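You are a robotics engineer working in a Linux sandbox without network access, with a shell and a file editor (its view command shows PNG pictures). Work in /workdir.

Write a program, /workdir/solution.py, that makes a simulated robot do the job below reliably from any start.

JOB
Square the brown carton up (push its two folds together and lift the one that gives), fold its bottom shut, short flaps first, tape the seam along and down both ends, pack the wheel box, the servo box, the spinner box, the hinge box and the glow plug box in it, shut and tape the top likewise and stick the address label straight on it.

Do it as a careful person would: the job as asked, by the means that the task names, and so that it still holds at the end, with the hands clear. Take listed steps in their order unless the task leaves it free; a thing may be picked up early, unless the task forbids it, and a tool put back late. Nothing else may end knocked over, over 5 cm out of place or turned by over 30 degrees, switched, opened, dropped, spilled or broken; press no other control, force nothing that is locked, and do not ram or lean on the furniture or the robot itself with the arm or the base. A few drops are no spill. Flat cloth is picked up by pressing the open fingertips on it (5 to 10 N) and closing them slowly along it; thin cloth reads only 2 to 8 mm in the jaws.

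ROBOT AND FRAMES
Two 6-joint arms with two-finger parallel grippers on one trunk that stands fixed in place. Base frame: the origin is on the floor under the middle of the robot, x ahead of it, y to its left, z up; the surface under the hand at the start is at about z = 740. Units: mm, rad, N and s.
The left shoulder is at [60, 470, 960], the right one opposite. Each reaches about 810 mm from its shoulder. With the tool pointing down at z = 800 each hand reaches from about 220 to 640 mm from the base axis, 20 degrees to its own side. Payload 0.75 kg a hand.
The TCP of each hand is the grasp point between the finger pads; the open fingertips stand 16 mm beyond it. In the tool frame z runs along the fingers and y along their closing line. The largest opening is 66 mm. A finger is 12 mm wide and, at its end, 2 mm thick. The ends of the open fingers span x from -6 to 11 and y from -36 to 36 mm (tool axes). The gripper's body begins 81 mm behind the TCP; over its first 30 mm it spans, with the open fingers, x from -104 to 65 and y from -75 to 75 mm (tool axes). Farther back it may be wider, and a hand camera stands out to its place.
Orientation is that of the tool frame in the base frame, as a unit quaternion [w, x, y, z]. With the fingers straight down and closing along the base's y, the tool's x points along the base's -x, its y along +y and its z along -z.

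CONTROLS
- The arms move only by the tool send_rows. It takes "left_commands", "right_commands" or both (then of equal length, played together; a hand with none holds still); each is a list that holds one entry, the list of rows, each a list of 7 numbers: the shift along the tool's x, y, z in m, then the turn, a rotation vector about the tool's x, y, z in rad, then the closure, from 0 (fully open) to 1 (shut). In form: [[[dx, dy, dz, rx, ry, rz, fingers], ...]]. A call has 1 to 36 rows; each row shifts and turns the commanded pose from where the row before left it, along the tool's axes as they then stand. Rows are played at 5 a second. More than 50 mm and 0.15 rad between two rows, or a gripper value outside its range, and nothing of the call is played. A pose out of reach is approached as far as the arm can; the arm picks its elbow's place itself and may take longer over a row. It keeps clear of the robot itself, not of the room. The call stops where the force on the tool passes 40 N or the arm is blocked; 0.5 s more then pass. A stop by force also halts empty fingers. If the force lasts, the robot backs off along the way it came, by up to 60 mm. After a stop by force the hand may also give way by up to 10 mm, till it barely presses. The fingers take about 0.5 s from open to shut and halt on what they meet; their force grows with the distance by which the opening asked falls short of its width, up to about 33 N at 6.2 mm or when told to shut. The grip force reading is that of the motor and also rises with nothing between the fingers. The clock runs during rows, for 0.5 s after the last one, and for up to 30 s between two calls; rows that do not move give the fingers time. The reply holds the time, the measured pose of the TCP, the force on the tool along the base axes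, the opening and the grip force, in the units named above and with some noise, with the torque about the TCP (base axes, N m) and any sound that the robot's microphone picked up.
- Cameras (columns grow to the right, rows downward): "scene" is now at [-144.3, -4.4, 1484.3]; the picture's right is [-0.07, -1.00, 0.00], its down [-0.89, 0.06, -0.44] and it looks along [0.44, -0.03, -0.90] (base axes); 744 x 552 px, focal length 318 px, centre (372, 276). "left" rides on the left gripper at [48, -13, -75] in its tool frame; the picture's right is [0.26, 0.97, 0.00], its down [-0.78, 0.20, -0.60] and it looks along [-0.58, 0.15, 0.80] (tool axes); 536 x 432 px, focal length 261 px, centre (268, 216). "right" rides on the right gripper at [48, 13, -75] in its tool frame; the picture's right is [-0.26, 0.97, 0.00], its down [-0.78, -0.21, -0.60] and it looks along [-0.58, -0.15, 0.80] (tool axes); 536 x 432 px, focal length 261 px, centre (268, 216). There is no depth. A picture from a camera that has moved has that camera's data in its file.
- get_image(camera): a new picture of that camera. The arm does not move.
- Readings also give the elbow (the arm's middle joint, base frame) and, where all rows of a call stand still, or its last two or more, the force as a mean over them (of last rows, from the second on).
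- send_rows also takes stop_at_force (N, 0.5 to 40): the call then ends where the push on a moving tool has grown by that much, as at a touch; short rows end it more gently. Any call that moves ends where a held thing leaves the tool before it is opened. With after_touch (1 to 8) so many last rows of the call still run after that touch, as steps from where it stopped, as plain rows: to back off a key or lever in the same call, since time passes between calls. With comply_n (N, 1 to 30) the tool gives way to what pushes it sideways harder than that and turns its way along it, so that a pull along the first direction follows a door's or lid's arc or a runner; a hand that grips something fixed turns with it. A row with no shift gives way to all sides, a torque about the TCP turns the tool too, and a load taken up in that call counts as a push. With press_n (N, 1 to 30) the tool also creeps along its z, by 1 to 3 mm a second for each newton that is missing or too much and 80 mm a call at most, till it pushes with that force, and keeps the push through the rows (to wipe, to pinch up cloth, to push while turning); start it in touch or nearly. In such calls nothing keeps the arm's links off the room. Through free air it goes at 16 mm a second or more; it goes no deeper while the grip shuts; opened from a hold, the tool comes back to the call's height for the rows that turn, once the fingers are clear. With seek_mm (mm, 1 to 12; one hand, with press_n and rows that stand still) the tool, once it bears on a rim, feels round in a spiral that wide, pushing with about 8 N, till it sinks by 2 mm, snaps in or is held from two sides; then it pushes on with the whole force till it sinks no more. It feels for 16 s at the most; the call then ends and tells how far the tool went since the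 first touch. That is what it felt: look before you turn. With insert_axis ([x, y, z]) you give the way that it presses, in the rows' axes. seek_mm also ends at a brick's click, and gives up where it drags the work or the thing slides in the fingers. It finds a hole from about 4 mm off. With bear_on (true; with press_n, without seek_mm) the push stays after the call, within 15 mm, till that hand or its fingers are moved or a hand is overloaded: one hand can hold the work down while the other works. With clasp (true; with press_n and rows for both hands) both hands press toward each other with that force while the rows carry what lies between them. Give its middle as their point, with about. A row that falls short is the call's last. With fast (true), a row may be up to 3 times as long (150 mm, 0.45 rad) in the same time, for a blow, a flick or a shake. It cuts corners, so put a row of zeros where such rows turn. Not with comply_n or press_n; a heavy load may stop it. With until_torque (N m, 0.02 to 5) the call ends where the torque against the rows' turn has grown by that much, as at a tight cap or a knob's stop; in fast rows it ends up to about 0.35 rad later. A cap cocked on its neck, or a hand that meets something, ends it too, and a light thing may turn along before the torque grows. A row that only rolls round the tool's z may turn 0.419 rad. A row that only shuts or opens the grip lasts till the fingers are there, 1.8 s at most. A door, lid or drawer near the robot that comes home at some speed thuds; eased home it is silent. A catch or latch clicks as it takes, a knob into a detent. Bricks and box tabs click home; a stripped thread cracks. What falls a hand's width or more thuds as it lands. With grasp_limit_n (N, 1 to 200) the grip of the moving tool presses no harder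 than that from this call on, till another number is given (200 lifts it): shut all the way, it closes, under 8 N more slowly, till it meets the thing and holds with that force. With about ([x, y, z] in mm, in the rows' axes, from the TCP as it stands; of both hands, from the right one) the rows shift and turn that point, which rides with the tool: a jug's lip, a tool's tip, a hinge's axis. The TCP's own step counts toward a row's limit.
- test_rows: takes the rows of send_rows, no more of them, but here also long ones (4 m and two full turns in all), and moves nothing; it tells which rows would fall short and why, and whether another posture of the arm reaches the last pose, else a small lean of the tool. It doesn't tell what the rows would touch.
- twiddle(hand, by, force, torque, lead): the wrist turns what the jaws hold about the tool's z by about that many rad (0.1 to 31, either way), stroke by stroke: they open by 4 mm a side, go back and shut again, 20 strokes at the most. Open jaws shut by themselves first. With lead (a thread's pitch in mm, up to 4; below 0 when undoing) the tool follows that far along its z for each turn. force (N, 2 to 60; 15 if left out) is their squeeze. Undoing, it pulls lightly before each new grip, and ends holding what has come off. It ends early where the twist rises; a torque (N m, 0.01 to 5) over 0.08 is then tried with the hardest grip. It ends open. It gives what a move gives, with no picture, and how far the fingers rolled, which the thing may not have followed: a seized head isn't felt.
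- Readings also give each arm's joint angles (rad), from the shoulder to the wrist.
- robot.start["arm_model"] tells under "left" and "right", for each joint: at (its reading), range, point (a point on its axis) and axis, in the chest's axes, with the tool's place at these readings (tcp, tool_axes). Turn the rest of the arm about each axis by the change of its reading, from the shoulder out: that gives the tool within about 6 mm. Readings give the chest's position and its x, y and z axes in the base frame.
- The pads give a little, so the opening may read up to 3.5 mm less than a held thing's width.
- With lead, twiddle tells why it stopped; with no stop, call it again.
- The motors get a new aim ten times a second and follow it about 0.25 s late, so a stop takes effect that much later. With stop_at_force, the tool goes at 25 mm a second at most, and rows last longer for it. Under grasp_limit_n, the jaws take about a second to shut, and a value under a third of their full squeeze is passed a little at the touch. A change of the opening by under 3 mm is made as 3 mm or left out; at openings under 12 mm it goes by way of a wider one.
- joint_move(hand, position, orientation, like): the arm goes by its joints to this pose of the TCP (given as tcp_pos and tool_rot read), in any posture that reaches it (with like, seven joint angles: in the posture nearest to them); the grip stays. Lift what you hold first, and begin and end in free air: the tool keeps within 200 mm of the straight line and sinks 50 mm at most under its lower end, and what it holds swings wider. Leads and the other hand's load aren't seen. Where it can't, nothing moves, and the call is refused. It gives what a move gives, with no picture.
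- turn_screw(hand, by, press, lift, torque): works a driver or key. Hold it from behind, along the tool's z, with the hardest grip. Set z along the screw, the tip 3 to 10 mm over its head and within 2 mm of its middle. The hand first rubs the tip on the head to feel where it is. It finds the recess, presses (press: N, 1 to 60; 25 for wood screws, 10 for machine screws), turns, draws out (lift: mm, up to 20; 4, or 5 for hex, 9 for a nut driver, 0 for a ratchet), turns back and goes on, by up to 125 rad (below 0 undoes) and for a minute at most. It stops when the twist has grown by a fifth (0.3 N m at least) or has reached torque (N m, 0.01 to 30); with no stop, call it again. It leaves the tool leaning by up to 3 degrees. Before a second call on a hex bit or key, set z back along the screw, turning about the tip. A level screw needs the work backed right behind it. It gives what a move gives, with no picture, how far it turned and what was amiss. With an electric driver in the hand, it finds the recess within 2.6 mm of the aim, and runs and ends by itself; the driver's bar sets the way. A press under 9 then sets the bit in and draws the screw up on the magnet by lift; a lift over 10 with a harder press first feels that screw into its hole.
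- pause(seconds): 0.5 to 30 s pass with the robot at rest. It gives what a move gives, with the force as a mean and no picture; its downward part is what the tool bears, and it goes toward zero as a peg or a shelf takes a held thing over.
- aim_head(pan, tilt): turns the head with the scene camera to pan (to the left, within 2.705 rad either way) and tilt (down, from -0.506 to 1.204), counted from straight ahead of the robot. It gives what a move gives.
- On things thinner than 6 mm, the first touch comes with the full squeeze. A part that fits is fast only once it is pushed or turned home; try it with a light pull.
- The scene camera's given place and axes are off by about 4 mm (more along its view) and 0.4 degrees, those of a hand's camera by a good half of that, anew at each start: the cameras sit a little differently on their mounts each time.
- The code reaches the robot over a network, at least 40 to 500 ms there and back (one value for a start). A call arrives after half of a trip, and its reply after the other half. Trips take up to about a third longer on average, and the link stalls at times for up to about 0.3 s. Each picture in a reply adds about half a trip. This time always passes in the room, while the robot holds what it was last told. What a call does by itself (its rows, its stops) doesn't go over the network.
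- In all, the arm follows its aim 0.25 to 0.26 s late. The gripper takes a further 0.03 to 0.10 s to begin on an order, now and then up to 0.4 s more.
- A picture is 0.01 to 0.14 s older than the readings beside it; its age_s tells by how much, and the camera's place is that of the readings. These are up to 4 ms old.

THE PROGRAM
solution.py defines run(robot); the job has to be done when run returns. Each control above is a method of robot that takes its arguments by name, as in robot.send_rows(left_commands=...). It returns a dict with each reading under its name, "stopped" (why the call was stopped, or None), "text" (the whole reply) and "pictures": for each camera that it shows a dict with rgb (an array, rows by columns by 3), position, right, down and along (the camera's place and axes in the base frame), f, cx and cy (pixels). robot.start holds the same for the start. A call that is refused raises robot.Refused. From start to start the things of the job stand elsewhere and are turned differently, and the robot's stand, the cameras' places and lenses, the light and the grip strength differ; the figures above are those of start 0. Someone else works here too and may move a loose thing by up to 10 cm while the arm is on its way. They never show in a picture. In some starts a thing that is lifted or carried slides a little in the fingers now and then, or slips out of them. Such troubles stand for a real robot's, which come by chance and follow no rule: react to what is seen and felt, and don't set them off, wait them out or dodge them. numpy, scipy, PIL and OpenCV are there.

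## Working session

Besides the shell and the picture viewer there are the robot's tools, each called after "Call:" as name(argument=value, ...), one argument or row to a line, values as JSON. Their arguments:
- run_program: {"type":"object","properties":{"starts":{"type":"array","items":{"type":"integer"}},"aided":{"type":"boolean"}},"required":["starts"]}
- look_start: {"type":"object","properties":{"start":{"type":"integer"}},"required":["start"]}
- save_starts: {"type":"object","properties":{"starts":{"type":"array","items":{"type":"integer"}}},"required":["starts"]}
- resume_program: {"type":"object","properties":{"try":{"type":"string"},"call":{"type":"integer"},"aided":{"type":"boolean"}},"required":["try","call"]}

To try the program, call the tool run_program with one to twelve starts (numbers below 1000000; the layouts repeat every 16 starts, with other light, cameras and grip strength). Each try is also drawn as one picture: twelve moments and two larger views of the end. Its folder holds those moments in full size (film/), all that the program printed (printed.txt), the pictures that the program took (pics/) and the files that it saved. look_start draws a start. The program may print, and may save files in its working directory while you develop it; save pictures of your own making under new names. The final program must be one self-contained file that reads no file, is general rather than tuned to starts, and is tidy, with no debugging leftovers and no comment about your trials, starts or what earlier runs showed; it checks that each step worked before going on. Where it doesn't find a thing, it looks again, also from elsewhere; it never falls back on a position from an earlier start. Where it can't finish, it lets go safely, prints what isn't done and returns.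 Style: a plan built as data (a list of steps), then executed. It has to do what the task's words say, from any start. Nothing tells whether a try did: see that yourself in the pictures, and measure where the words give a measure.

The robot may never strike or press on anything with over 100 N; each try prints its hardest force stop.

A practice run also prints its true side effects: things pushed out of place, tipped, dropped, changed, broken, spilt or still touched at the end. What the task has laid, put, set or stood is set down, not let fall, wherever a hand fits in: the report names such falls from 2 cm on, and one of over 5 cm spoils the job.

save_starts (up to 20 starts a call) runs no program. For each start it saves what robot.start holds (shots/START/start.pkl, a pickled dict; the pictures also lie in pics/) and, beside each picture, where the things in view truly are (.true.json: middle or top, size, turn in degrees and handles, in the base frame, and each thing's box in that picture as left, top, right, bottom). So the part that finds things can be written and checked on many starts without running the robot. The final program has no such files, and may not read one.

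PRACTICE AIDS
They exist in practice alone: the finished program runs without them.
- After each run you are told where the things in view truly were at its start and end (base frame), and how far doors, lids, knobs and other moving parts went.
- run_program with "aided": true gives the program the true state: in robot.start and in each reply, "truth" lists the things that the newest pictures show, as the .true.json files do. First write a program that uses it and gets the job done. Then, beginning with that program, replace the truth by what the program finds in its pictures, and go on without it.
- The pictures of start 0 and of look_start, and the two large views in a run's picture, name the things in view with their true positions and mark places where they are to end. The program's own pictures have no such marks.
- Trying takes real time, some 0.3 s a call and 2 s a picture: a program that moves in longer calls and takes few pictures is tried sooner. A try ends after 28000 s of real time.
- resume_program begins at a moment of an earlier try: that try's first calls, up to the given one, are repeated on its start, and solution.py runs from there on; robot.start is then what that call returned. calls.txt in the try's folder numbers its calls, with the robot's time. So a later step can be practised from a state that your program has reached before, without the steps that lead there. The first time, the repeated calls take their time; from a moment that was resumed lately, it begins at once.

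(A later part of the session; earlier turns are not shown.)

```bash
cd /workdir; cat src/10_core.py
```

```text
from collections import namedtuple
from copy import copy
from itertools import product

import cv2
import numpy as np
from scipy.optimize import least_squares
from scipy.spatial import cKDTree
from scipy.spatial.transform import Rotation

# Lengths are in mm, angles in rad unless a name or call says degrees. A pose is a 4x4 matrix.

PI = np.pi
X, Y, Z = np.eye(3)
rad, deg = np.radians, np.degrees
norm = np.linalg.norm

BENCH = 740.0


class Trouble(Exception):
    """A step cannot be carried out or has not worked."""


class Refusal(Trouble):
    """The robot has refused a call, and nothing has moved."""


class Mishap(Trouble):
    """A trouble with the hands among the things, so that they have to go back the way they came."""


class Slip(Trouble):
    """What a hand held has left its fingers, and may now lie where the hand came from."""


# ---------------------------------------------------------------- geometry

def vec(*values):
    return np.array(values, float)


def unit(v):
    return np.asarray(v, float) / norm(v)


def wrap(angle, period=2 * PI):
    return (angle + period / 2) % period - period / 2


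def rot(turn):
    return cv2.Rodrigues(np.asarray(turn, float))[0]


def rot_x(a):
    c, s = np.cos(a), np.sin(a)
    return np.array([[1, 0, 0], [0, c, -s], [0, s, c]])


def rot_y(a):
    c, s = np.cos(a), np.sin(a)
    return np.array([[c, 0, s], [0, 1, 0], [-s, 0, c]])


def rot_z(a):
    c, s = np.cos(a), np.sin(a)
    return np.array([[c, -s, 0], [s, c, 0], [0, 0, 1]])


def turn_of(matrix):
    return Rotation.from_matrix(matrix[:3, :3]).as_rotvec()


def pose(place=(0, 0, 0), axes=np.eye(3)):
    result = np.eye(4)
    result[:3, :3], result[:3, 3] = axes, place
    return result


def inverse(p):
    return pose(-p[:3, :3].T @ p[:3, 3], p[:3, :3].T)


def apply(p, points):
    return np.asarray(points, float) @ p[:3, :3].T + p[:3, 3]


def shifted(p, by):
    return pose(p[:3, 3] + by, p[:3, :3])


def turned(p, turn, about):
    return pose(about, rot(turn)) @ pose(-np.asarray(about, float)) @ p


def blend(a, b, share):
    return pose(a[:3, 3] + share * (b[:3, 3] - a[:3, 3]), a[:3, :3] @ rot(share * turn_of(inverse(a) @ b)))


def gap(a, b):
    """Distance and angle between two poses."""
    return norm(a[:3, 3] - b[:3, 3]), norm(turn_of(inverse(a) @ b))


def between(keys, parts=4):
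    """Rows of numbers in even steps from each key row to the next."""
    keys = np.array(keys, float)
    return [keys[0]] + [a + (b - a) * (k + 1) / parts for a, b in zip(keys, keys[1:]) for k in range(parts)]


def heading(angle):
    return vec(np.cos(angle), np.sin(angle), 0)


def yaw_of(v):
    return np.arctan2(v[1], v[0])


def tool_axes(along, x=None, y=None):
    """Tool axes with the fingers along a direction, and its x or its y as near as can be to a given one."""
    z = unit(along)
    x = unit(np.cross(y, z)) if x is None else unit(x - z * (x @ z))
    return np.column_stack([x, np.cross(z, x), z])


def tool_at(point, axes, tip=(0, 0, 0)):
    """The tool pose that puts a point of the tool (given in its own frame) at a point in the room."""
    return pose(point - axes @ np.asarray(tip, float), axes)


def spins(angles, axis):
    """Rotation matrices about one base axis, for an array of angles."""
    i, j = (axis + 1) % 3, (axis + 2) % 3
    m = np.zeros(angles.shape + (3, 3))
    m[..., axis, axis], m[..., i, i], m[..., j, j] = 1, np.cos(angles), np.cos(angles)
    m[..., j, i], m[..., i, j] = np.sin(angles), -np.sin(angles)
    return m


def box_distance(frame, half, points):
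    """Signed distance of points from a box."""
    beyond = np.abs(apply(inverse(frame), points)) - half
    return norm(np.maximum(beyond, 0), axis=-1) + np.minimum(beyond.max(-1), 0)


def block(low, high, frame=np.eye(4)):
    """A box as its frame and half sizes, from two opposite corners in some frame."""
    return frame @ pose((vec(*high) + low) / 2), (vec(*high) - low) / 2


# ---------------------------------------------------------------- one arm

STAND = block((-420, -900, 0), (178, 900, 833))
UPPER_ARM, FOREARM, HAND = vec(59.55, 0, 300), 300.0, 199.75
JOINT_LOW = vec(-3.054, -1.815, 0.035, -3.054, -1.832, -3.054)
JOINT_HIGH = vec(3.054, 1.221, 3.106, 3.054, 2.199, 3.054)
FULL_OPENING = 66.0
DENSITY = 3  # joint vectors in a planned track for each pose of its run


def hand_balls(width):
    """Balls (x, y, z, radius in the tool frame) that cover a hand."""
    fingers = [(2, side * (width / 2 + out), z, radius) for side in (1, -1)
               for out, z, radius in ((1, 11, 9), (5, -8, 14), (10, -33, 20), (14, -61, 27))]
    rail = [(x, y, -96, 25) for x in (-12, 17) for y in (-57, -19, 19, 57)]
    cameras = [(-82, 0, -112, 40), (-45, 0, -120, 26), (48, 0, -85, 28)]
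    return np.array(fingers + rail + cameras + [(0, 0, z, 42) for z in (-135, -170, -200)], float)


class Arm:
    """Kinematics, calibration and friction model of one arm. Joint vectors are as the motors read them."""

    def __init__(self, side, start):
        self.side = side
        self.sign = 1 if side == 'right' else -1
        self.shoulder = vec(*start['arm_model'][side]['point'][1]) + vec(*start['chest position']).round()
        self.errors = np.zeros(18)  # joint zeros (6), base shift and turn (6), camera shift and turn (6)
        self.take(start)
        self.restart()
        self.closure = 0.0
        self.hold(None)

    def take(self, reply):
        w, x, y, z = reply[self.side + '_tool_rot']
        self.read_pose = pose(reply[self.side + '_tcp_pos'], Rotation.from_quat([x, y, z, w]).as_matrix())
        self.joints = np.delete(reply[self.side + '_joint angles'], 2)
        self.width, self.force = reply[self.side + '_width'], vec(*reply[self.side + '_ft_force'])

    def hold(self, name, grasp=np.eye(4), balls=(), way_back=()):
        """Notes what the hand carries: the tool's pose and covering balls (x, y, z, radius) in the thing's frame,
        and the poses by which it is put back, the last of them after the fingers have opened."""
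        self.held, self.grasp, self.load, self.way_back = name, grasp, np.reshape(balls, (-1, 4)), list(way_back)
        self.girth = self.width

    def restart(self):
        """The commanded pose has become the measured one."""
        self.commanded = self.read_pose.copy()
        self.aim = self.joints.copy()
        self.lean = np.zeros(6)
        self.trim = np.zeros(6)

    def chain(self, q):
        """Elbow, wrist and tool pose of the ideal arm."""
        s = self.sign
        upper = rot_z(s * q[0]) @ rot_y(q[1])
        fore = upper @ rot_y(q[2])
        elbow = self.shoulder + upper @ UPPER_ARM
        wrist = elbow + FOREARM * fore[:, 2]
        axes = fore @ rot_z(s * q[3]) @ rot_y(q[4]) @ rot_z(s * q[5])
        return elbow, wrist, pose(wrist + HAND * axes[:, 2], axes)

    def ideal(self, q):
        return self.chain(q)[2]

    def balls(self, q, width=None):
        """Centres and radii of balls that cover the arm and its load, for an array of joint vectors."""
        q, s = q + self.errors[:6], self.sign
        upper = spins(s * q[..., 0], 2) @ spins(q[..., 1], 1)
        fore = upper @ spins(q[..., 2], 1)
        axes = fore @ spins(s * q[..., 3], 2) @ spins(q[..., 4], 1) @ spins(s * q[..., 5], 2)
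        above = self.shoulder + vec(0.5, 0.75, 1)[:, None] * (upper @ UPPER_ARM)[..., None, :]
        links = above[..., -1:, :] + np.linspace(60, FOREARM, 5)[:, None] * fore[..., None, :, 2]
        load = np.c_[apply(inverse(self.grasp), self.load[:, :3]), self.load[:, 3]]
        hand = np.vstack([hand_balls(self.width if width is None else width), load])
        held = links[..., -1:, :] + (hand[:, :3] + HAND * Z) @ np.swapaxes(axes, -1, -2)
        centres = apply(self.base_error(self.errors), np.concatenate([above, links, held], -2))
        return centres, np.r_[[48] * 3, [40] * 5, hand[:, 3]]

    def base_error(self, errors):
        return shifted(turned(np.eye(4), errors[9:12], self.shoulder), errors[6:9])

    def true(self, q, errors=None):
        errors = self.errors if errors is None else errors
        return self.base_error(errors) @ self.ideal(q + errors[:6])

    @property
    def at(self):
        """Where the tool truly is."""
        return self.true(self.joints) @ inverse(self.ideal(self.joints)) @ self.read_pose

    @property
    def goal(self):
        """Where the tool is meant to be."""
        return self.true(self.aim)

    def outward(self, p):
        """The level direction from the shoulder to a pose."""
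        return heading(yaw_of(p[:3, 3] - self.shoulder))

    def postures(self, target):
        """The joint vectors (wrist bent one way or the other) that put the tool at a true pose."""
        p, s = inverse(self.base_error(self.errors)) @ target, self.sign
        w = p[:3, 3] - HAND * p[:3, 2] - self.shoulder
        upper = norm(UPPER_ARM)
        cosine = (w @ w - upper ** 2 - FOREARM ** 2) / (2 * upper * FOREARM)
        if abs(cosine) > 0.995:
            return []
        bend, kink = np.arccos(cosine), np.arctan2(UPPER_ARM[0], UPPER_ARM[2])
        slope = np.arctan2(np.hypot(w[0], w[1]), w[2])
        lift = slope - np.arctan2(FOREARM * np.sin(bend), upper + FOREARM * np.cos(bend)) - kink
        m = (rot_z(yaw_of(w)) @ rot_y(lift + bend + kink)).T @ p[:3, :3]
        return [vec(s * yaw_of(w), lift, bend + kink, s * np.arctan2(k * m[1, 2], k * m[0, 2]),
                    k * np.arccos(np.clip(m[2, 2], -1, 1)), s * np.arctan2(k * m[2, 1], -k * m[2, 0]))
                - self.errors[:6] for k in (1, -1)]

    @staticmethod
    def slack(q):
        return min((q - JOINT_LOW).min(), (JOINT_HIGH - q).min())

    def follow(self, poses, q=None):
        """The joints along a run of true poses, or None where the arm cannot follow it."""
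        q, track = self.aim if q is None else q, []
        for p in poses:
            options = [q + wrap(option - q) for option in self.postures(p)]
            if not options:
                return None
            q = min(options, key=lambda option: np.abs(option - q).sum())
            if self.slack(q) < 0.02:
                return None
            track.append(q)
        return track

    def ways(self, poses):
        """The joint tracks by which the arm can follow a run of true poses, each with how awkward it is."""
        if not poses or not all(self.postures(p) for p in poses):
            return []
        dense = poses[:1] + [blend(a, b, (k + 1) / DENSITY) for a, b in zip(poses, poses[1:]) for k in range(DENSITY)]
        tracks = filter(None, (self.follow(dense, wrap(q)) for q in self.postures(poses[0])))
        return [(self.awkwardness(np.array(track)), np.array(track)) for track in tracks]

    def awkwardness(self, track):
        travel = np.abs(np.diff(track, axis=0, prepend=[self.aim])).sum()
        cramped, straight = 0.25 - self.slack(track), 0.35 - np.abs(track[:, 4]).min()
        stretched = 0.55 - track[:, 2].min()
        return 0.3 * travel + 30 * max(0, cramped) + 30 * max(0, straight) + 15 * max(0, stretched)

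    def command_for(self, q):
        """Aims at these joints; returns the joints to command, given that each trails by its friction."""
        self.lean = np.clip(self.lean + (q - self.aim) / 0.0015, -1, 1)
        self.aim = q
        reach = norm((self.chain(q)[1] - self.shoulder)[:2])
        rising = vec(-3, 2, 0, -3, -2, -4)
        falling = vec(2, 18 + 0.048 * reach, 15, 4, 4.5, 2)
        lag = (rising + falling + self.lean * (rising - falling)) / 2000
        return np.clip(q - lag - self.trim, JOINT_LOW + 0.004, JOINT_HIGH - 0.004)


# ---------------------------------------------------------------- both arms and the head

ROW_TIME, ROWS_PER_CALL = 0.2, 36
MARGIN = 25.0


def closure_for(width):
    return float(np.clip(1 - width / FULL_OPENING, 0, 1))


def choices(**values):
    """All combinations of some named values, each with a handicap that grows the later its values are listed."""
    combinations = product(*(enumerate(listed) for listed in values.values()))
    table = [(sum(rank for rank, _ in combination), dict(zip(values, (value for _, value in combination))))
             for combination in combinations]
    return sorted(table, key=lambda entry: entry[0])


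# Something that one hand does, or two in step. make(cell, arm, **option) gives a hand's run of poses; two hands take
# the same of the shared options. On their way the hands keep clear of all that they are not meant to touch.
# The wrist is bent as its sign says, or either way if that is zero.
Motion = namedtuple('Motion', 'make sides width touched shared wrist options')
# One way for an arm to make a motion: the option taken, its run of poses, its joint track and what it costs.
Way = namedtuple('Way', 'option run track cost')
BOTH = 'left right'


def motion(sides, width, touched=('carton',), shared=choices(), wrist=0, **options):
    return lambda make: Motion(make, sides.split(), width, touched, shared, wrist, choices(**options))


def legs(ways, first, last=None):
    """Part of each arm's run."""
    return {arm: way.run[first:last] for arm, way in ways.items()}


class Body:
    """Moves the arms to true poses."""

    def __init__(self, robot):
        self.robot = robot
        self.left, self.right = Arm('left', robot.start), Arm('right', robot.start)
        self.arms = (self.left, self.right)
        self.heard = ''
        self.trail = []  # each arm's joints and closure, row by row, since the hands were last in free air

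    def surroundings(self):
        return {'bench': block((-500, -1500, 0), (1300, 1500, BENCH - 20)), 'own stand': STAND,
                'own head': block((-320, -150, 1380), (-60, 150, 1600))}

    def obstacles(self, *touched):
        """Everything known that the hands have to keep clear of, as boxes by name."""
        return {name: box for name, box in self.surroundings().items() if name not in touched}

    def other(self, arm):
        return self.left if arm is self.right else self.right

    def call(self, control, **arguments):
        try:
            reply = getattr(self.robot, control)(**arguments)
        except self.robot.Refused as refusal:
            raise Refusal(f'{control} was refused: {refusal}')
        self.heard = reply.get('heard') or ''
        if 'left_tcp_pos' in reply:
            for arm in self.arms:
                arm.take(reply)
        return reply

    def wait(self, seconds):
        self.call('pause', seconds=seconds)

    def go_by_joints(self, arm, q):
        target = arm.ideal(q)
        x, y, z, w = Rotation.from_matrix(target[:3, :3]).as_quat().tolist()
        reply = self.call('joint_move', hand=arm.side, position=target[:3, 3].tolist(), orientation=[w, x, y, z],
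                          like=np.insert(q, 2, 0).tolist())
        arm.restart()
        self.trail = []
        if reply['stopped']:
            raise Trouble(f"the {arm.side} arm was stopped: {reply['stopped']}")
        arm.commanded = target
< truncated lines 389-394 >
...  def play(self, tracks, widths=None):
        """Plays joint tracks, one entry a row."""
        count = max(len(track) for track in tracks.values())
        tracks = {arm: list(track) + [track[-1]] * (count - len(track)) for arm, track in tracks.items()}
        poses, closures, strides, before = {}, {}, [], {arm: (arm.aim, arm.closure) for arm in self.arms}
        for arm, track in tracks.items():
            strides.append(np.abs(np.diff(track, axis=0, prepend=[arm.aim])).max(1))
            poses[arm] = [arm.commanded] + [arm.ideal(arm.command_for(q)) for q in track]
            width = (widths or {}).get(arm)
            closures[arm] = ([arm.closure] * count if width is None else
                             [closure_for(w) for w in np.broadcast_to(width, count)])
        trail = [before] + [{**before, **{arm: (tracks[arm][i], closures[arm][i]) for arm in tracks}}
                            for i in range(count)]
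        rows = {arm: [] for arm in tracks}
        for i in range(count):
            steps = [gap(p[i], p[i + 1]) for p in poses.values()]
            parts = int(max(*(max(d / 49, a / 0.147) for d, a in steps), np.max(strides, 0)[i] / 0.28)) + 1
            for arm, p in poses.items():
                for k in range(parts):
                    step = inverse(blend(p[i], p[i + 1], k / parts)) @ blend(p[i], p[i + 1], (k + 1) / parts)
                    rows[arm].append([*(step[:3, 3] / 1000).tolist(), *turn_of(step).tolist(), closures[arm][i]])
        for first in range(0, len(rows[arm]), ROWS_PER_CALL):
            commands = {arm.side + '_commands': [rows[arm][first:first + ROWS_PER_CALL]] for arm in tracks}
            reply = self.call('send_rows', **commands)
            for arm in tracks:
                arm.closure = commands[arm.side + '_commands'][0][-1][6]
            stop = reply['stopped'] or next((key for key in reply if 'out of reach' in key), None)
            if stop:
                for arm in tracks:
                    arm.restart()
                reached = np.argmin([sum(norm(row[arm][0] - arm.joints) for arm in tracks) for row in trail])
                self.trail += trail[:reached + 1]
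                if 'left the tool' not in stop:
                    raise Mishap(f'a move was cut short: {stop}')
                (self.left if 'left hand' in stop else self.right).hold(None)
                raise Slip(f'a move was cut short: {stop}')
        self.trail += trail
        for arm in tracks:
            arm.commanded = poses[arm][-1]

    def retrace(self):
        """Undoes what the hands, fingers and all, have done since they were last in free air."""
        trail = self.trail[::-1]
        for arm in self.arms:
            self.anchor(arm)
        if trail:
            self.play({arm: [row[arm][0] for row in trail] for arm in self.arms},
                      {arm: [FULL_OPENING * (1 - row[arm][1]) for row in trail] for arm in self.arms})
        for arm in self.arms:
            if arm.closure < 1:
                arm.hold(None)

    def withdraw(self):
        """Opens empty hands a little and draws them straight back; then takes both up, as far as there is room."""
        for arm in self.arms:
            self.anchor(arm)
        self.grip({arm: max(arm.width, 20) for arm in self.arms if not arm.held})
        for arm in self.arms:
            for length, height in product([0] if arm.held else (60, 30, 0), (400, 280, 200, 120)):
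                back = shifted(arm.goal, -length * arm.goal[:3, 2])
                route = [back, shifted(back, max(0, BENCH + height - back[2, 3]) * Z)]
                track = arm.follow(route)
                if track and min(self.gaps(arm, np.array(track), None, self.obstacles('carton'), ()).values()) > -12:
                    self.move({arm: route}, speed=100)
                    break

    def move(self, routes, speed=150, widths=None, dwell=0):
        """Follows routes of true poses in straight lines, the arms keeping step.
        The speed, and a hand's width, is one number or one for each pose of the route."""
        routes = {arm: [arm.goal] + (route if isinstance(route, list) else [route]) for arm, route in routes.items()}
        poses, done = {arm: [] for arm in routes}, []
        count = max(len(route) for route in routes.values()) - 1
        for i, pace in enumerate(np.broadcast_to(speed, count)):
            ends = {arm: (route[min(i, len(route) - 1)], route[min(i + 1, len(route) - 1)])
                    for arm, route in routes.items()}
            time = max(max(d / pace, a / 0.65) for d, a in (gap(*leg) for leg in ends.values()))
            shares = np.linspace(0, 1, max(1, int(np.ceil(time / ROW_TIME - 0.05))) + 1)[1:]
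            done += list(i + shares)
            for arm, leg in ends.items():
                poses[arm] += [blend(*leg, share) for share in shares]
        tracks = {arm: arm.follow(poses[arm]) for arm in routes}
        for arm, track in tracks.items():
            if track is None:
                raise Mishap(f'the {arm.side} arm cannot reach {routes[arm][-1][:3, 3].round()}')
        widths = {arm: np.interp(done + done[-1:] * dwell, 1 + np.arange(np.size(w)), np.ravel(w))
                  for arm, w in (widths or {}).items()}
        self.play({arm: track + [track[-1]] * dwell for arm, track in tracks.items()}, widths)

    def grip(self, widths, rows=4):
        self.play({arm: [arm.aim] * rows for arm in widths}, widths)

    def settle(self, *arms, within=1.2, tries=2):
        """Works off what is left between where the hands are and where they are meant to be."""
        for _ in range(tries):
            off = [arm for arm in arms if gap(arm.at, arm.goal)[0] > within]
            if not off:
                return
            for arm in off:
                miss = arm.joints - arm.aim
                moved = np.abs(miss) > 0.0012
                same_way = moved & (np.sign(-miss) == np.sign(arm.lean))
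                arm.trim = np.clip(arm.trim + np.where(same_way, miss, 0), -0.06, 0.06)
                arm.lean = np.where(moved, np.sign(-miss), arm.lean)
            self.play({arm: [arm.aim] * 2 for arm in off})

    def gaps(self, arm, track, width, obstacles, others):
        """How near an arm's track comes to each obstacle, and to the other arm on its track."""
        centres, radii = arm.balls(track, width)
        gaps = {name: (box_distance(*box, centres) - radii).min() for name, box in obstacles.items()}
        if len(others):
            far_centres, far_radii = self.other(arm).balls(np.array(others), width)
            spans = norm(centres[::3, :, None] - far_centres[::3, None], axis=-1) - radii[:, None] - far_radii
            gaps['other arm'] = spans.min()
        return gaps

    def best_way(self, arm, action, others=(), **details):
        """Of the runs that a motion's options give, the one that suits the arm best and leaves it most room."""
        best, obstacles = None, self.obstacles(*action.touched)
        for handicap, option in action.options:
            if best and handicap + 1 > best.cost:
                break
            option = {**option, **details}
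            run = action.make(self, arm, **option)
            for awkwardness, track in arm.ways(run):
                gaps = vec(*self.gaps(arm, track, action.width, obstacles, others).values())
                cost = handicap + awkwardness + 0.4 * np.maximum(0, 12 - gaps).sum()
                if gaps.min() > -12 and action.wrist * track[0, 4] >= 0 and (best is None or cost < best.cost):
                    best = Way(option, run, track, cost)
        return best

    def weigh(self, action, **details):
        """The least cost at which a motion can be made, and each arm's way in it."""
        arms = [getattr(self, side) for side in action.sides]
        least, best = np.inf, None
        for handicap, common in action.shared:
            if handicap + 2 > least:
                break
            ways, others = {}, [self.other(arms[0]).aim] if len(arms) == 1 and 'other arm' not in action.touched else ()
            for arm in arms:
                way = self.best_way(arm, action, others, **common, **details)
                if not way:
                    break
                ways[arm], others = way, way.track
            cost = handicap + sum(way.cost for way in ways.values())
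            if len(ways) == len(arms) and cost < least:
                least, best = cost, ways
        return least, best

    def choose(self, action, **details):
        ways = self.weigh(action, **details)[1]
        if not ways:
            raise Trouble(f'no way is found for the {action.make.__name__.replace("_", " ")}')
        return ways

    def supposing(self, **changes):
        """A copy to plan with, in which some things are otherwise."""
        supposed = copy(self)
        vars(supposed).update(changes)
        return supposed

    def visit(self, targets, widths=None):
        """Swings each hand that can get there to the best of some poses. Returns the arms that went."""
        ways = {arm: self.best_way(arm, motion(arm.side, None, (), target=poses)(lambda *_, target: [target]))
                for arm, poses in targets.items()}
        ways = {arm: way for arm, way in ways.items() if way}
        if ways:
            self.trail = []
            self.swing(ways, widths)
        return list(ways)

    def pinch(self, name, widths, tolerance):
        """Shuts hands on a thing, of which each is to find a known width between its fingers."""
        self.grip(dict.fromkeys(widths, 0))
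        if any(abs(arm.width - width) > tolerance for arm, width in widths.items()):
            raise Mishap(f'the fingers have missed the {name}')

    def make_sure_of(self, arm):
        """Checks, in free air, that a hand still has what it took."""
        name = arm.held
        if arm.width < arm.girth - 6:
            arm.hold(None)
            raise Trouble(f'the {name} has slipped out of the fingers')

    def put_back(self, arm):
        """Sets down what a hand holds where it was taken from."""
        route, ways = arm.way_back, arm.ways(arm.way_back)
        if not ways:
            raise Trouble(f'no way is found to put the {arm.held} back')
        cost, track = min(ways, key=lambda way: way[0])
        self.trail, arm.trim = [], np.zeros(6)
        self.swing({arm: Way(None, route, track, cost)})
        self.move({arm: route[1:-1]}, speed=np.linspace(160, 90, len(route) - 2), dwell=1)
        self.grip({arm: arm.girth + 18})
        arm.hold(None)
        self.move({arm: route[-1]})

    def detour(self, arm, end, others):
        """A short, smooth curve of joint vectors to the end that keeps clear of everything known."""
        boxes = [*self.obstacles().values(), block((-500, -1500, 0), (1300, 1500, BENCH + 55))]
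        far_centres, far_radii = self.other(arm).balls(np.array(others))
        far = cKDTree(far_centres.reshape(-1, 3))

        def clearance(q):
            centres, radii = arm.balls(q)
            spans, which = far.query(centres, distance_upper_bound=150)
            gaps = [spans - np.take(far_radii, which, mode='wrap')] + [box_distance(*box, centres) for box in boxes]
            return np.stack([(each - radii).min(-1) for each in gaps], -1)

        s = np.linspace(0, 1, 33)[:, None]
        straight = arm.aim + s * (end - arm.aim)
        bumps = np.hstack([3 * s * (1 - s) ** 2, 3 * s ** 2 * (1 - s)])
        first, last = clearance(straight[[0, -1]])
        rise = min(150, 0.5 * norm(arm.balls(end)[0] - arm.balls(arm.aim)[0], axis=1).mean())
        wanted = np.minimum(MARGIN, np.minimum(first + rise * s, last + rise * (1 - s)))

        def judge(bends):
            curves = straight + bumps @ bends
            short = np.maximum(0, wanted - clearance(curves)).max(-1)
            beyond = np.maximum(0, np.maximum(JOINT_LOW + 0.02 - curves, curves - JOINT_HIGH + 0.02))
            length = norm(np.diff(curves, axis=1) * (2, 2, 1.5, 1, 1, 1), axis=2).sum(1)
            return length + 0.04 * short.sum(1) + 0.1 * short.max(1) + 50 * beyond.sum((1, 2)), short.max(1)

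        dice = np.random.default_rng(0)
        best = np.zeros((2, 6))
        for spread in (0.3, 0.7, 1.2):
            if judge(best[None])[1][0] < 6:
                return straight + bumps @ best
            middle, scatter = np.tile(vec(0, -0.3, -0.1, 0, 0, 0), (2, 1)), np.full((2, 6), spread)
            for _ in range(8):
                bends = np.concatenate([[best], middle + scatter * dice.normal(size=(31, 2, 6))])
                elite = bends[np.argsort(judge(bends)[0])[:6]]
                best, middle, scatter = elite[0], elite.mean(0), 0.5 * scatter + 0.5 * elite.std(0)
        if judge(best[None])[1][0] > MARGIN - 6:
            raise Trouble(f'the {arm.side} arm finds no free way to {arm.true(end)[:3, 3].round()}')
        return straight + bumps @ best

    def pass_straight_wrist(self, arm, track, first, last, widths):
        """Rows cannot lead a wrist through its straight position, so the robot's joint move does that stretch of a
        track or, if it refuses, the whole. Returns the rest of the track."""
        self.play({arm: track[:first + 1]}, widths)
        try:
            self.go_by_joints(arm, track[last])
            return track[last:]
        except Refusal:
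            self.play({arm: track[first::-1]})
            self.go_by_joints(arm, track[-1])
            return track[-1:]

    def swing(self, ways, widths=None, speed=240, turning=0.7):
        """Goes through free air to where each arm's way begins. Empty hands open to their widths meanwhile."""
        tracks, widths = {}, {arm: width for arm, width in (widths or {}).items() if not arm.held}
        for arm, way in ways.items():
            other = self.other(arm)
            others = tracks.get(other, [other.aim, ways[other].track[0] if other in ways else other.aim])
            curve = self.detour(arm, way.track[0], others)
            poses = [arm.ideal(q) for q in curve]
            steps = np.array([gap(a, b) for a, b in zip(poses, poses[1:])]) / (speed, turning)
            times = np.maximum(steps.max(1), np.abs(np.diff(curve, axis=0)).max(1) / (1.7 * turning))
            clock = np.r_[0, np.cumsum(times + 1e-6)]
            ticks = np.linspace(0, clock[-1], int(np.ceil(clock[-1] / ROW_TIME)) + 1)
            tracks[arm] = np.column_stack([np.interp(ticks, clock, joint) for joint in curve.T])
        for arm, track in tracks.items():
            straight = np.flatnonzero(np.abs(track[:, 4]) < 0.25)
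            if len(straight) and track[:, 4].min() < 0 < track[:, 4].max():
                tracks[arm] = self.pass_straight_wrist(arm, track, straight[0], straight[-1], widths)
        self.play({arm: track[min(1, len(track) - 1):] for arm, track in tracks.items()}, widths)
        for arm in ways:
            if np.abs(arm.joints - arm.aim).max() > 0.3:
                self.go_by_joints(arm, arm.aim)
```

```bash
cd /workdir; tools/sq3 112 117 119; M=1 W=230 tools/brief 119 165 2>/dev/null | sed -n '/== 3/,/== 5/p' | cut -c1-260 | head -60
```

```text
112/128  -1,0,0      300 L  11  10 -13 F   0  18  -2  R   7  -7  -3 F   1 -15   1  105
112/129  1,0,0       387 L   1   2  -5 F   0   2  -4  R   2  -2  -1 F   0  -1   2  81
112/130  1,0,-18     404 L   0   2  -6 F   0   1  -5  R  -1  -2  -1 F  -1   0   1  88
112/131  1,0,-18     452 L   1   2  -7 F  -2   4  -3  R   0  -2  -2 F   2   0   2  82
112/134  1,-15,-18   361 L   4   8 -12 F  -7  19   2  R   8 -14  -4 F   5 -14   1  93
112/136  1,0,-18     353 L   5   1  -5 F   0   2  -4  R   0  -1  -1 F   0   0   3  83
112/138  -1,0,-34    483 L   1   2  -9 F  -8   8   1  R   1  -3  -1 F   0  -1   3  83
112/139  1,0,-18     401 L   0   2  -5 F  -1   4  -3  R   2  -2  -1 F   1  -1   3  82
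112/140  -1,0,0      469 L   1   2  -6 F  -7   6   1  R   1  -3   0 F   0   0   2  85
112/141  1,0,-18     401 L   1   2  -6 F   0   1  -4  R   2  -2  -1 F   1  -1   2  82
112/142  1,0,0       458 L   1   2  -3 F   0   2  -4  R   2  -3  -3 F   2   0   1  87
112/143  1,0,-18     451 L   1   2  -4 F  -1   2  -4  R   1   0  -2 F   1  -1   1  85
117/144  -1,0,0      300 L  12  14 -10 F   0  20  -3  R   5  -8  -3 F   1 -18   2  110
117/145  1,0,0       386 L   0   1  -7 F  -1   3  -3  R   1  -2   0 F   0   0   1  85
117/146  1,0,-18     403 L   1   1  -4 F   0   2  -4  R   0  -2  -2 F  -1  -1   2  87
117/147  1,0,-18     449 L   1   2  -8 F  -2   3  -2  R   0  -2  -2 F  -1  -1   2  86
117/148  1,0,-18     439 L   2   2  -4 F  -7   7   1  R   1  -2   1 F   0  -2   2  88
117/149  1,-15,-34   320 L   4   4  -5 F  -2   8  -4  R   3  -3  -1 F   1  -5   2  89
117/150  1,-15,-18   360 L   2   5  -7 F  -5  16   0  R   7 -12  -3 F   4 -10   3  93
117/151  1,0,-18     397 L   1   1  -4 F   0   3  -4  R   2  -1   0 F   1  -1   2  84
117/152  1,0,-18     351 L   3   1  -3 F   0   3  -5  R   2   0  -1 F   0  -1   2  83
117/153  1,0,0       362 L   0   1  -4 F  -1   3  -4  R   1  -1  -2 F   0  -2   3  85
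117/154  -1,0,-34    486 L   0   4  -7 F  -8   9   1  R   3  -2  -1 F   0  -1   3  88
117/159  1,0,-18     449 L   1   2  -4 F   0   2  -4  R   1  -2  -2 F   1   0   1  86
119/155  1,0,-18     403 L   0   2  -5 F   0   2  -4  R   3  -2   0 F   1   0   2  84
119/156  -1,0,0      468 L   1   3  -5 F  -9   7   2  R   0  -2  -1 F   0   0   2  85
119/157  1,0,-18     399 L   1   2  -6 F   0   2  -5  R   0   0  -1 F   0  -1   3  83
119/158  1,0,0       460 L  -1   2  -3 F   0   2  -4  R   2  -2  -3 F   1  -1   1  82
119/160  -1,0,0      301 L  14  15  -7 F   1  19  -3  R   5  -7  -4 F   1 -16   0  90
119/161  1,0,0       387 L   2   2  -4 F   0   3  -2  R   3  -3   0 F   1  -2   2  88
119/162  1,0,-18     407 L   0   1  -7 F   1   2  -6  R   1  -2  -2 F   1  -1   2  86
119/163  1,0,-18     447 L   1   2  -4 F  -2   3  -2  R  -1  -1  -2 F   0   0   2  84
119/164  1,0,-18     436 L   1   2  -4 F  -7   6   0  R   1  -1  -1 F   0  -1   2  86
119/165  1,-15,-34   320 L  15  16 -16 F   0  22  -3  R   6 -10  -4 F   1 -19   2 STOP None
119/165  -1,0,0      440 L  -2  -1  -8 F  -5   4  -2  R   1  -2   8 F   1   1   1  72
119/166  -1,-15,-18  365 L   6   8 -10 F  -8  18   1  R   9 -15  -3 F   4 -13   1  93
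119/175  1,0,-18     448 L   3   2  -4 F   0   2  -5  R   1  -2  -3 F  -1  -1   2  86
== 3 square the carton up (call 59, 101s, cpu 16)
 way push_on_the_folds l {facing: 1, skew: -15, offset: -34} cost 6.5 slack 0.48 q5 0.51 q3 1.61 {}
 way push_on_the_folds r {facing: 1, skew: -15, offset: -34} cost 5.0 slack 0.48 q5 0.73 q3 2.37 {}
 m 60 112s l[552 151 1029] e[-3.2 -0.9 -2.3] 0.3 F[-5 4 2] w0.0 g15
 m 62 119s l[313 21 816] e[2.2 0.4 1.4] 0.2 F[-2 4 2] w0.0 g15 r[351 -387 814] e[2.3 0.9 0.8] 0.8 F[2 0 3] w0.0 g22
 m 64 123s l[313 21 748] e[0.6 -0.8 5.3] 0.6 F[-7 16 15] w0.0 g16 r[351 -387 748] e[3 -0.3 3.8] 0.8 F[-10 -2 18] w0.0 g22
 m 65 125s l[313 21 760] e[-1.5 2 -3] 0.5 F[-3 4 2] w0.0 g15 r[351 -387 768] e[3.9 -0.2 0] 0.8 F[-2 0 3] w0.0 g22
 m 66 126s l[313 17 754] e[0.1 0 0.8] 0.3 F[-4 5 2] w0.0 g15 r[351 -383 761] e[4.1 0.5 0.5] 0.8 F[-2 0 4] w0.0 g23
 m 67 128s l[313 17 754] e[0.3 -0.4 0.9] 0.3 F[-4 5 3] w0.0 g15 r[351 -383 760] e[4.1 0.5 -0.3] 0.7 F[-4 -1 4] w0.0 g22
 m 68 129s l[313 17 754] e[0.3 -0.7 1] 0.3 F[-3 4 3] w0.0 g15 r[351 -383 760] e[3.3 0.2 -1.1] 0.5 F[1 -1 -4] w0.0 g22
 m 69 130s l[313 17 754] e[0.4 -1 1] 0.3 F[-3 4 2] w0.0 g16 r[351 -383 761] e[4.6 -0.1 0.8] 0.9 F[2 0 -5] w0.0 g21
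 m 70 132s l[314 5 754] e[1.8 5.4 -0.5] 0.6 F[-9 21 12] w0.0 g16 r[350 -371 760] e[5.7 -7.8 0.9] 1.5 F[4 -13 0] w0.0 g22
 m 71 133s l[314 3 754] e[2.1 6.3 -0.6] 0.6 F[-9 24 14] w0.0 g16 r[349 -370 759] e[7.7 -9.6 0.9] 2.0 F[4 -15 0] w0.0 g21
 m 72 137s l[314 6 762] e[1.1 5.8 -8.3] 1.1 F[4 -1 -6] w0.0 g16 r[345 -329 857] e[6.9 -4.7 5.6] 1.7 F[0 -8 0] w0.0 g22
 m 73 143s l[320 -31 921] e[14.9 15.5 -16.2] 2.5 F[0 22 -3] w0.0 g15 r[332 -213 899] e[5.5 -10.1 -3.7] 1.7 F[1 -19 2] w0.0 g23
 TEXT 75 [stopped in row 14 (left hand): the force on the tool passed its limit at 50 N (the readings are from after the stop); the commanded pose is now the measured one]
 TROUBLE a move was cut short: stopped in row 14 (left hand): the force on the tool passed its limit at 50 N (the readings are from after the stop); the commanded pose is now the measured one
 m 75 164s l[307 83 812] e[6.8 -52.2 -0.5] 8.4 F[3 -4 -3] w0.0 g15 r[337 -262 927] e[-5.8 37.8 -29.3] 0.8 F[0 -1 -1] w0.0 g22
 TEXT 78 [stopped in row 31 (left hand): the force on the tool passed its limit at 40 N (the readings are from after the stop); the commanded pose is now the measured one]
 TROUBLE a move was cut short: stopped in row 31 (left hand): the force on the tool passed its limit at 40 N (the readings are from after the stop); the commanded pose is now the measured one
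 m 78 173s l[313 21 816] e[10.4 -6.6 1.2] 19.6 F[3 -4 0] w0.0 g17 r[351 -387 814] e[-15.2 175.8 86.1] 19.5 F[1 0 2] w0.0 g21
 way push_on_the_folds l {facing: 1, skew: 0, offset: 0} cost 4.6 slack 0.55 q5 0.37 q3 1.77 {}
 way push_on_the_folds r {facing: -1, skew: 0, offset: 0} cost 4.8 slack 0.61 q5 0.72 q3 1.95 {}
 way push_on_the_folds l {facing: 1, skew: 0, offset: 0} cost 4.6 slack 0.55 q5 0.37 q3 1.77 {}
 way push_on_the_folds r {facing: -1, skew: 0, offset: 0} cost 4.8 slack 0.61 q5 0.72 q3 1.95 {}
 m 79 181s l[342 48 816] e[3 -2.7 13.2] 1.5 F[-2 3 6] w0.0 g16 r[375 -221 964] e[-0.8 -0.7 3.1] 0.7 F[0 0 -5] w0.0 g22
 m 81 184s l[450 99 869] e[-1.5 -3 5.7] 0.5 F[6 -5 -2] w0.0 g15
 m 83 190s l[330 420 1080] e[0 -3.8 3.1] 0.9 F[5 -2 2] w0.0 g15 r[330 -420 1080] e[-2.5 -4.3 3.6] 1.1 F[2 0 -3] w0.0 g21
 carton lying [437 -55] az -1 corner 88 [-0 1 0 1] sup 0.86
 way push_on_the_folds l {facing: -1, skew: 0, offset: 0} cost 5.1 slack 0.39 q5 0.63 q3 1.36 {}
 way push_on_the_folds r {facing: -1, skew: 0, offset: 0} cost 4.3 slack 0.52 q5 0.69 q3 1.73 {}
 m 85 195s l[443 77 816] e[-2.2 -0.9 -1.8] 0.4 F[-7 4 1] w0.0 g15 r[437 -190 964] e[1.7 -1.9 1.5] 0.5 F[-6 -3 0] w0.0 g22
 m 87 201s l[443 77 748] e[0.4 -1.8 5.5] 0.4 F[-12 12 14] w0.0 g15 r[437 -190 748] e[1.8 1.8 5.1] 0.8 F[-9 -6 10] w0.0 g22
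 m 88 205s l[443 77 760] e[-3.5 1 -5] 1.1 F[-6 4 3] w0.0 g15 r[437 -190 919] e[-1.5 -0.1 3.7] 0.6 F[-2 0 2] w0.0 g22
 m 89 211s l[440 -27 921] e[-2.5 -0.8 -8] 0.9 F[-5 4 -2] w0.0 g15 r[437 -210 898] e[1.3 -2.3 8] 1.3 F[1 1 1] w0.0 g22
 m 91 233s l[443 87 812] e[2.1 0.6 -1.4] 0.3 F[6 -5 -4] w0.0 g15 r[435 -260 926] e[-1.7 -1.9 0.6] 0.6 F[7 2 -3] w0.0 g22
 carton lying [435 -113] az -2 corner 72 [0 1 0 1] sup 0.92
 m 93 237s l[330 420 1080] e[1.2 0.9 1.4] 0.7 F[6 -1 3] w0.0 g15
 carton lying [435 -113] az -2 corner 72 [0 1 0 1] sup 0.92
== 4 stand it bottom up (call 94, 237s, cpu 23)
 way lift_by_the_flap r {tilt: 25, lag: 10, swerve: 10, facing: -1} cost 8.3 slack 0.49 q5 0.37 q3 0.58 {}
 m 95 244s r[280 -130 909] e[0.2 1.9 6.8] 1.2 F[0 2 2] w43.7 g0
 m 97 246s r[324 -123 888] e[0.8 2.3 5.7] 0.8 F[-2 -5 2] w43.7 g0
 m 98 248s r[324 -123 888] e[1.2 4 7.3] 0.5 F[-6 -6 9] w8.9 g28
 m 99 254s r[432 -50 976] e[0.9 -2.8 7.4] 1.5 F[-7 -7 0] w2.7 g28
 m 100 257s r[432 -50 976] e[0.6 -2.6 7.5] 1.5 F[3 3 2] w44.3 g0
 m 101 258s r[433 -58 1040] e[-0.3 -0.3 2.1] 0.7 F[-11 -9 -5] w44.3 g0
 carton bottom up [397 -109] az 139 corner 83 [-1 2 2 -1] sup 0.88
 CHECK FAILED stand it bottom up
 way carry_by_the_flaps l {facing: 1, lean: 0, tilt: 12, place: array([380 , -92 , 2.4])} cost 1.9 slack 0.54 q5 1.31 q3 0.66 {}
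 way carry_by_the_flaps r {facing: 1, lean: 0, tilt: 12, place: array([380 , -92 , 2.4])} cost 1.0 slack 0.38 q5 1.60 q3 0.73 {}
 m 103 264s l[313 -35 1029] e[0.5 -3.3 -2.1] 0.1 F[-6 14 -6] w40.1 g0 r[482 -182 1029] e[1.2 -1.8 3.2] 0.6 F[-5 -1 0] w40.3 g0
 m 105 266s l[313 -35 974] e[0.7 -0.7 -3.6] 0.3 F[5 -12 2] w40.1 g0 r[482 -182 974] e[-0 -4 1.6] 0.3 F[12 7 2] w40.3 g0
 m 106 268s l[313 -35 974] e[-2.4 -0.9 -4.4] 0.7 F[2 -8 1] w3.2 g28 r[482 -182 974] e[5.2 -13.2 1.1] 1.3 F[13 1 -1] w3.2 g28
 m 107 270s l[294 -20 974] e[-3.9 -0.1 -5.1] 1.0 F[3 -10 3] w3.0 g28 r[466 -164 974] e[6.2 -11.2 2.8] 1.3 F[14 3 2] w3.2 g28
 m 108 272s l[294 -20 974] e[-1.8 -0.7 -4.9] 0.5 F[6 -10 2] w30.0 g0 r[466 -164 974] e[0.4 -3.1 3.3] 0.6 F[9 6 2] w30.2 g0
 m 109 274s l[294 -20 1029] e[-2.8 -0.2 -1.7] 0.3 F[-5 11 -4] w30.0 g0 r[466 -164 1029] e[0.1 -1.6 4.3] 0.8 F[-9 -7 -6] w30.2 g0
 carton bottom up [385 -99] az 141 corner 80 [-1 1 1 -3] sup 0.88
== 5 fold the short bottom flaps (call 110, 274s, cpu 26)
```

```bash
cd /workdir; cat runs/121_start165/out.txt | cut -c1-400; ls runs/121_start165 runs/121_start165/pics
```

```text
    look v027s 60 bbf=0 bw=45 fbf=0 lbf=0 ltf=0 lw=135 rbf=0 rtf=0 rw=135 ton[365.0, -163.0, 786.0] -94.0 22
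brown carton [365.0, -163.0, 786.0] None -94.0 22
brown carton left wall [376.0, -30.0, 897.0] 135.0 None None
brown carton left bottom flap [291.0, -27.0, 901.0] 0.0 None None
brown carton right wall [364.0, -237.0, 816.0] 135.0 None None
brown carton right bottom flap [279.0, -234.0, 820.0] -0.0 None None
brown carton back wall [375.0, -105.0, 927.0] 45.0 None None
brown carton back bottom flap [286.0, -102.0, 931.0] 0.0 None None
brown carton left top flap [461.0, -34.0, 892.0] 0.0 None None
brown carton front bottom flap [277.0, -159.0, 790.0] 0.6 None None
brown carton right top flap [448.0, -241.0, 812.0] -0.0 None None
[(array([335.1, -29.6, 896.1]), array([-0.4, 21.5, -3.4])), (array([ 342.7, -208.8,  886.6]), array([  0.5, -18.5,   1.9]))]
    look v028l 61 
    look v029r 62 
    look v030s 64 bbf=0 bw=45 fbf=0 lbf=0 ltf=0 lw=135 rbf=0 rtf=0 rw=135 ton[368.0, -161.0, 787.0] -94.0 24
brown carton [368.0, -161.0, 787.0] None -94.0 24
brown carton left wall [378.0, -33.0, 903.0] 135.0 None None
brown carton left bottom flap [293.0, -28.0, 905.0] -0.0 None None
brown carton right wall [365.0, -236.0, 815.0] 135.0 None None
brown carton right bottom flap [280.0, -232.0, 817.0] -0.0 None None
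brown carton back wall [374.0, -109.0, 931.0] 45.0 None None
brown carton back bottom flap [286.0, -104.0, 933.0] 0.0 None None
brown carton left top flap [463.0, -37.0, 901.0] -0.0 None None
brown carton front bottom flap [280.0, -156.0, 790.0] 0.6 None None
brown carton right top flap [450.0, -241.0, 813.0] -0.0 None None
[(array([337.2, -31.8, 902.2]), array([ 2.3, 19.1, -1.8])), (array([ 342.4, -210.4,  885.8]), array([ -3. , -21.1,   6.1]))]
runs/121_start165:
calls.txt
film
film.png
out.txt
pics
printed.txt
solution.py
v027s.pkl
v027s.png
v028l.pkl
v028l.png
v029r.pkl
v029r.png
v030s.pkl
v030s.png

runs/121_start165/pics:
096_scene.json
096_scene.png
097_left.json
097_left.png
098_right.json
098_right.png
101_scene.json
101_scene.png
```

```bash
cd /workdir; sed -n '70,80p' runs/119_start165/calls.txt | cut -c1-300; cat tools/build.py; cat dev/harness.py 2>/dev/null | head -150; ls dev
```

```text
70 132.0 s send_rows
71 133.3 s send_rows
72 137.0 s send_rows
73 143.1 s send_rows
74 160.0 s pause
75 163.6 s send_rows
76 164.7 s joint_move
77 165.7 s joint_move
78 172.7 s send_rows
79 180.9 s send_rows
80 181.3 s get_image
# build.py [last=N] [exp=dev/x.py] [runs/X/state_NN.pkl] -> solution.py = src + harness (+ experiment, + embedded state)
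# build.py final -> solution.py = src/*.py
import os,json,sys,glob,base64,zlib,ast,pickletools
s='\n\n'.join(open(f).read() for f in sorted(glob.glob('/workdir/src/*.py')))
A=sys.argv[1:]; opt=dict(a.split('=') for a in A if '=' in a); st=[a for a in A if a.endswith('.pkl')]
if 'final' not in A:
    s+=open('/workdir/dev/harness.py').read()+(open(opt['exp']).read() if 'exp' in opt else '')+'\nLAST=%s\n'%opt.get('last',99)
    blobs=[]
    for f in st:   # several states: the one whose camera matches robot.start is used
        raw=open(f,'rb').read(); d=os.path.dirname(f); n=next(a for o,a,p in pickletools.genops(raw) if o.name.startswith('BININT'))
        key={c:json.load(open(g[0]))['f'] for c in('scene','left','right') for g in [glob.glob(f'/workdir/runs/*_{d.split("_")[-1]}/pics/000_{c}.json')] if g}
        blobs.append((key,base64.b64encode(zlib.compress(raw)).decode())); print(os.path.basename(d),'call',n)
    s+='STATE=%r\n'%blobs
ast.parse(s); open(opt.get('out','/workdir/solution.py'),'w').write(s)

# ================= development harness =================
import pickle, builtins, base64, traceback, zlib, time, sys, types
np.set_printoptions(precision=1, suppress=True, linewidth=200)
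def log(*a):
    with open('out.txt','a') as f: builtins.print(*a,file=f)
def register():
    m=sys.modules.setdefault('sol',types.ModuleType('sol'))
    for k,v in list(globals().items()):
        if isinstance(v,type) and v.__module__ in('<run_path>','__main__','sol'): v.__module__='sol'; setattr(m,k,v)
class Spy:
    def __init__(s,robot): s.r=robot; s.start=robot.start; s.Refused=robot.Refused; s.n=0; s.truth={}; s.k=0; s.t=0; s.step=''; s.last=robot.start
    def __getattr__(s,name):
        f=getattr(s.r,name)
        def g(**kw):
            r=f(**kw)
            if name!='test_rows': s.n+=1
            if 't' in r: s.t=r['t']; s.last=r
            if name=='get_image': s.truth={t['name']:t for t in r.get('truth',[])}; s.pic=r['pictures'][kw['camera']]
            extra=[l for l in r['text'].split('\n') if not l.startswith(('t:','left_','right_','left joints','right joints','chest','head','stops so','taken'))]
            if extra and name!='test_rows': log('     TEXT',s.n,[e[:200] for e in extra])
            return r
        return g
VERB=[1]
_play=Body.play
def _p(self,tracks,widths=None):
    goals={a:a.true(t[-1]) for a,t in tracks.items()}
    try: _play(self,tracks,widths)
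    finally:
      if VERB[0]: log(f'    m {self.robot.n:3d} {self.robot.t:4.0f}s',*[f"{a.side[0]}{g[:3,3].round().astype(int)} e{a.at[:3,3]-g[:3,3]} {deg(gap(a.at,g)[1]):.1f} F{vec(*self.robot.last[a.side+'_ft_force']).round().astype(int)} w{a.width} g{self.robot.last[a.side+'_grasp_force']:.0f}" for a,g in goals.items()])
Body.play=_p
_choose=Body.choose
def _c(self,action,**details):
    ways=_choose(self,action,**details); width,obstacles,make=action.width,self.obstacles(*action.touched),action.make
    for a,w in ways.items():
        g=self.gaps(a,w.track,width,obstacles,ways[self.other(a)].track if len(ways)>1 else [self.other(a).aim])
        log('   way',make.__name__,a.side[0],{k:(plan_of(v).round() if np.ndim(v)==2 else v) for k,v in w.option.items()},'cost %.1f'%w.cost,'slack %.2f q5 %.2f q3 %.2f'%(a.slack(w.track),np.abs(w.track[:,4]).min(),w.track[:,2].min()),{k:round(v) for k,v in g.items() if v<12 and k!='bench'})
    return ways
Body.choose=_c
def truth_line(T):
    s=' '.join(''.join(w[0] for w in n.split()[2:])+'='+str(int(t['now'])) for n,t in sorted(T.items()) if 'now' in t and 'brown' in n)
    for n in('brown carton','brown carton inside'):
        if n in T: s+=f" {n[-3:]}{T[n].get('centre') or T[n].get('top')} {T[n]['yaw']} {T[n].get('tilt')}"
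    return s
_look=Cell.look
def _l(self,arm=None):
    v=_look(self,arm); r=self.robot; r.k+=1; p=r.pic; cam=arm.side if arm else 'scene'
    if hasattr(r,'r') and r.step!='survey the bench' or not arm:
        f=f'v{r.k:03d}{cam[0]}'; cv2.imwrite(f+'.png',p['rgb'][:,:,::-1],[cv2.IMWRITE_PNG_COMPRESSION,1])
        pickle.dump(dict(pose=v.pose,f=p['f'],cx=p['cx'],cy=p['cy'],balls=v.balls,screens=v.screens,grey=self.greys.get(cam),truth=r.truth,step=r.step,call=r.n,mat=self.mat,at=[a.at for a in self.arms],grasp=[a.grasp for a in self.arms],
            carton=self.carton and (self.carton.stance,self.carton.plan,self.carton.corner,self.carton.flaps)),open(f+'.pkl','wb'))
        log('    look',f,r.n,truth_line(r.truth) if not arm else '')
    return v
Cell.look=_l
_see=Cell.see_carton
def _s(self,*o):
    c=_see(self,*o); log('   carton',c.stance,c.plan[:2].round(),'az %.0f corner %.0f'%(deg(c.plan[2]),deg(c.corner)),deg(c.flaps).round(),'sup %.2f'%c.support); return c
Cell.see_carton=_s
_init=Trouble.__init__
def _t(self,*a): log('  TROUBLE',*a); _init(self,*a)
Trouble.__init__=_t
def save(cell,name,number=0):
    r=cell.robot; cell.robot=None; register()
    d=cell.doubtful; cell.doubtful=None if d is None else d.astype('u1')
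    pickle.dump((r.n,number,r.k,cell),open(f'state_{name}.pkl','wb')); cell.robot=r; cell.doubtful=d
def begin(robot):
    if not STATE: return Cell(robot),0
    register(); S=robot.start; states=[pickle.loads(zlib.decompress(base64.b64decode(e[1]))) for e in STATE]
    def off(i):
        if 'right_tcp_pos' in S: return sum(norm(a.read_pose[:3,3]-S[a.side+'_tcp_pos']) for a in states[i][3].arms)
        return sum(abs(STATE[i][0].get(c,0)-p['f']) for c,p in (S.get('pictures') or {}).items())
    robot.n,number,robot.k,cell=states[min(range(len(states)),key=off)]; cell.robot=robot
    if cell.doubtful is not None: cell.doubtful=np.float32(cell.doubtful)
    for k,v in dict(trail=[],attempt=0,label_on_top=None,gun_place=cell.gun).items(): cell.__dict__.setdefault(k,v)
    for a in cell.arms:
        if not hasattr(a,'grasp'): a.hold(None)
        a.__dict__.setdefault('force',np.zeros(3))
    return cell,number
def steps(cell,first,last=99):
    for number,step in list(enumerate(PLAN))[first:last]:
        r=cell.robot; r.step=step.name; log(f'== {number} {step.name} (call {r.n}, {r.t:.0f}s, cpu {time.process_time():.0f})')
        def check(*a,step=step):
            ok=step.check(*a)
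            if not ok: log('  CHECK FAILED',step.name)
            return ok
        amiss=carry_out(cell,step._replace(check=check))
        if amiss: log('GAVE UP',step.name,amiss); let_go(cell)
        if amiss and step.needed: return False
        save(cell,f'{number+1:02d}',number+1)
    log('END',cell.robot.n,'%.0fs'%cell.robot.t); return True
def experiment(cell,number): steps(cell,number,LAST)
def run(robot):
    try: experiment(*begin(Spy(robot)))
    except Exception: log(traceback.format_exc())
_cal=calibrate
def calibrate(*a):
    r=_cal(*a); log('   agreeing',r[2],'head',r[1]['scene'][:3],deg(r[1]['scene'][3:])); return r
_fhg=find_held_gun
def find_held_gun(view,frame):
    g=_fhg(view,frame); log('   gun',g is not None and (apply(inverse(frame)@g,ROLLER)-ROLLER,deg(turn_of(inverse(frame)@g)))); return g
_st=shows_tape
def shows_tape(view,carton,spots):
    on,beside=(np.mean([view.at(apply(carton.frame,spots+y*Y),view.redness) for y in o],0) for o in((-12,-7,7,12),(-54,-44,44,54)))
    log('   tape',(on/beside*100*view.sees(apply(carton.frame,spots))).astype(int)); return _st(view,carton,spots)
_fit=fit
def fit(*a,**k):
    r=_fit(*a,**k); who={'holds_label':'held','label_is_on':'on'}.get(sys._getframe(1).f_code.co_name)
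    if who: log('  ',who,r[0][:2],'%.1f %.2f'%(deg(r[0][2]),r[1]))
    return r
base0.py
cal2v.py
cal_start2.py
core.py
e10.py
e11.py
e12.py
e13.py
e14.py
e15.py
e16.py
e17.py
e18.py
e19.py
e2.py
e20.py
e21.py
e22.py
e23.py
e24.py
e25.py
e26.py
e27.py
e28.py
e29.py
e3.py
e30.py
e4.py
e5.py
e6.py
e7.py
e8.py
e9.py
harness.py
lib1.py
lib2.py
old
r1.py
r2.py
r3.py
r4.py
x1.py
x10.py
x11.py
x12.py
x13.py
x14.py
x15.py
x16.py
x17.py
x18.py
x19.py
x2.py
x20.py
x21.py
x22.py
x23.py
x24.py
x25.py
x26.py
x27.py
x3.py
x4.py
x5.py
x6.py
x8.py
x9.py
xl.py
xr.py
```

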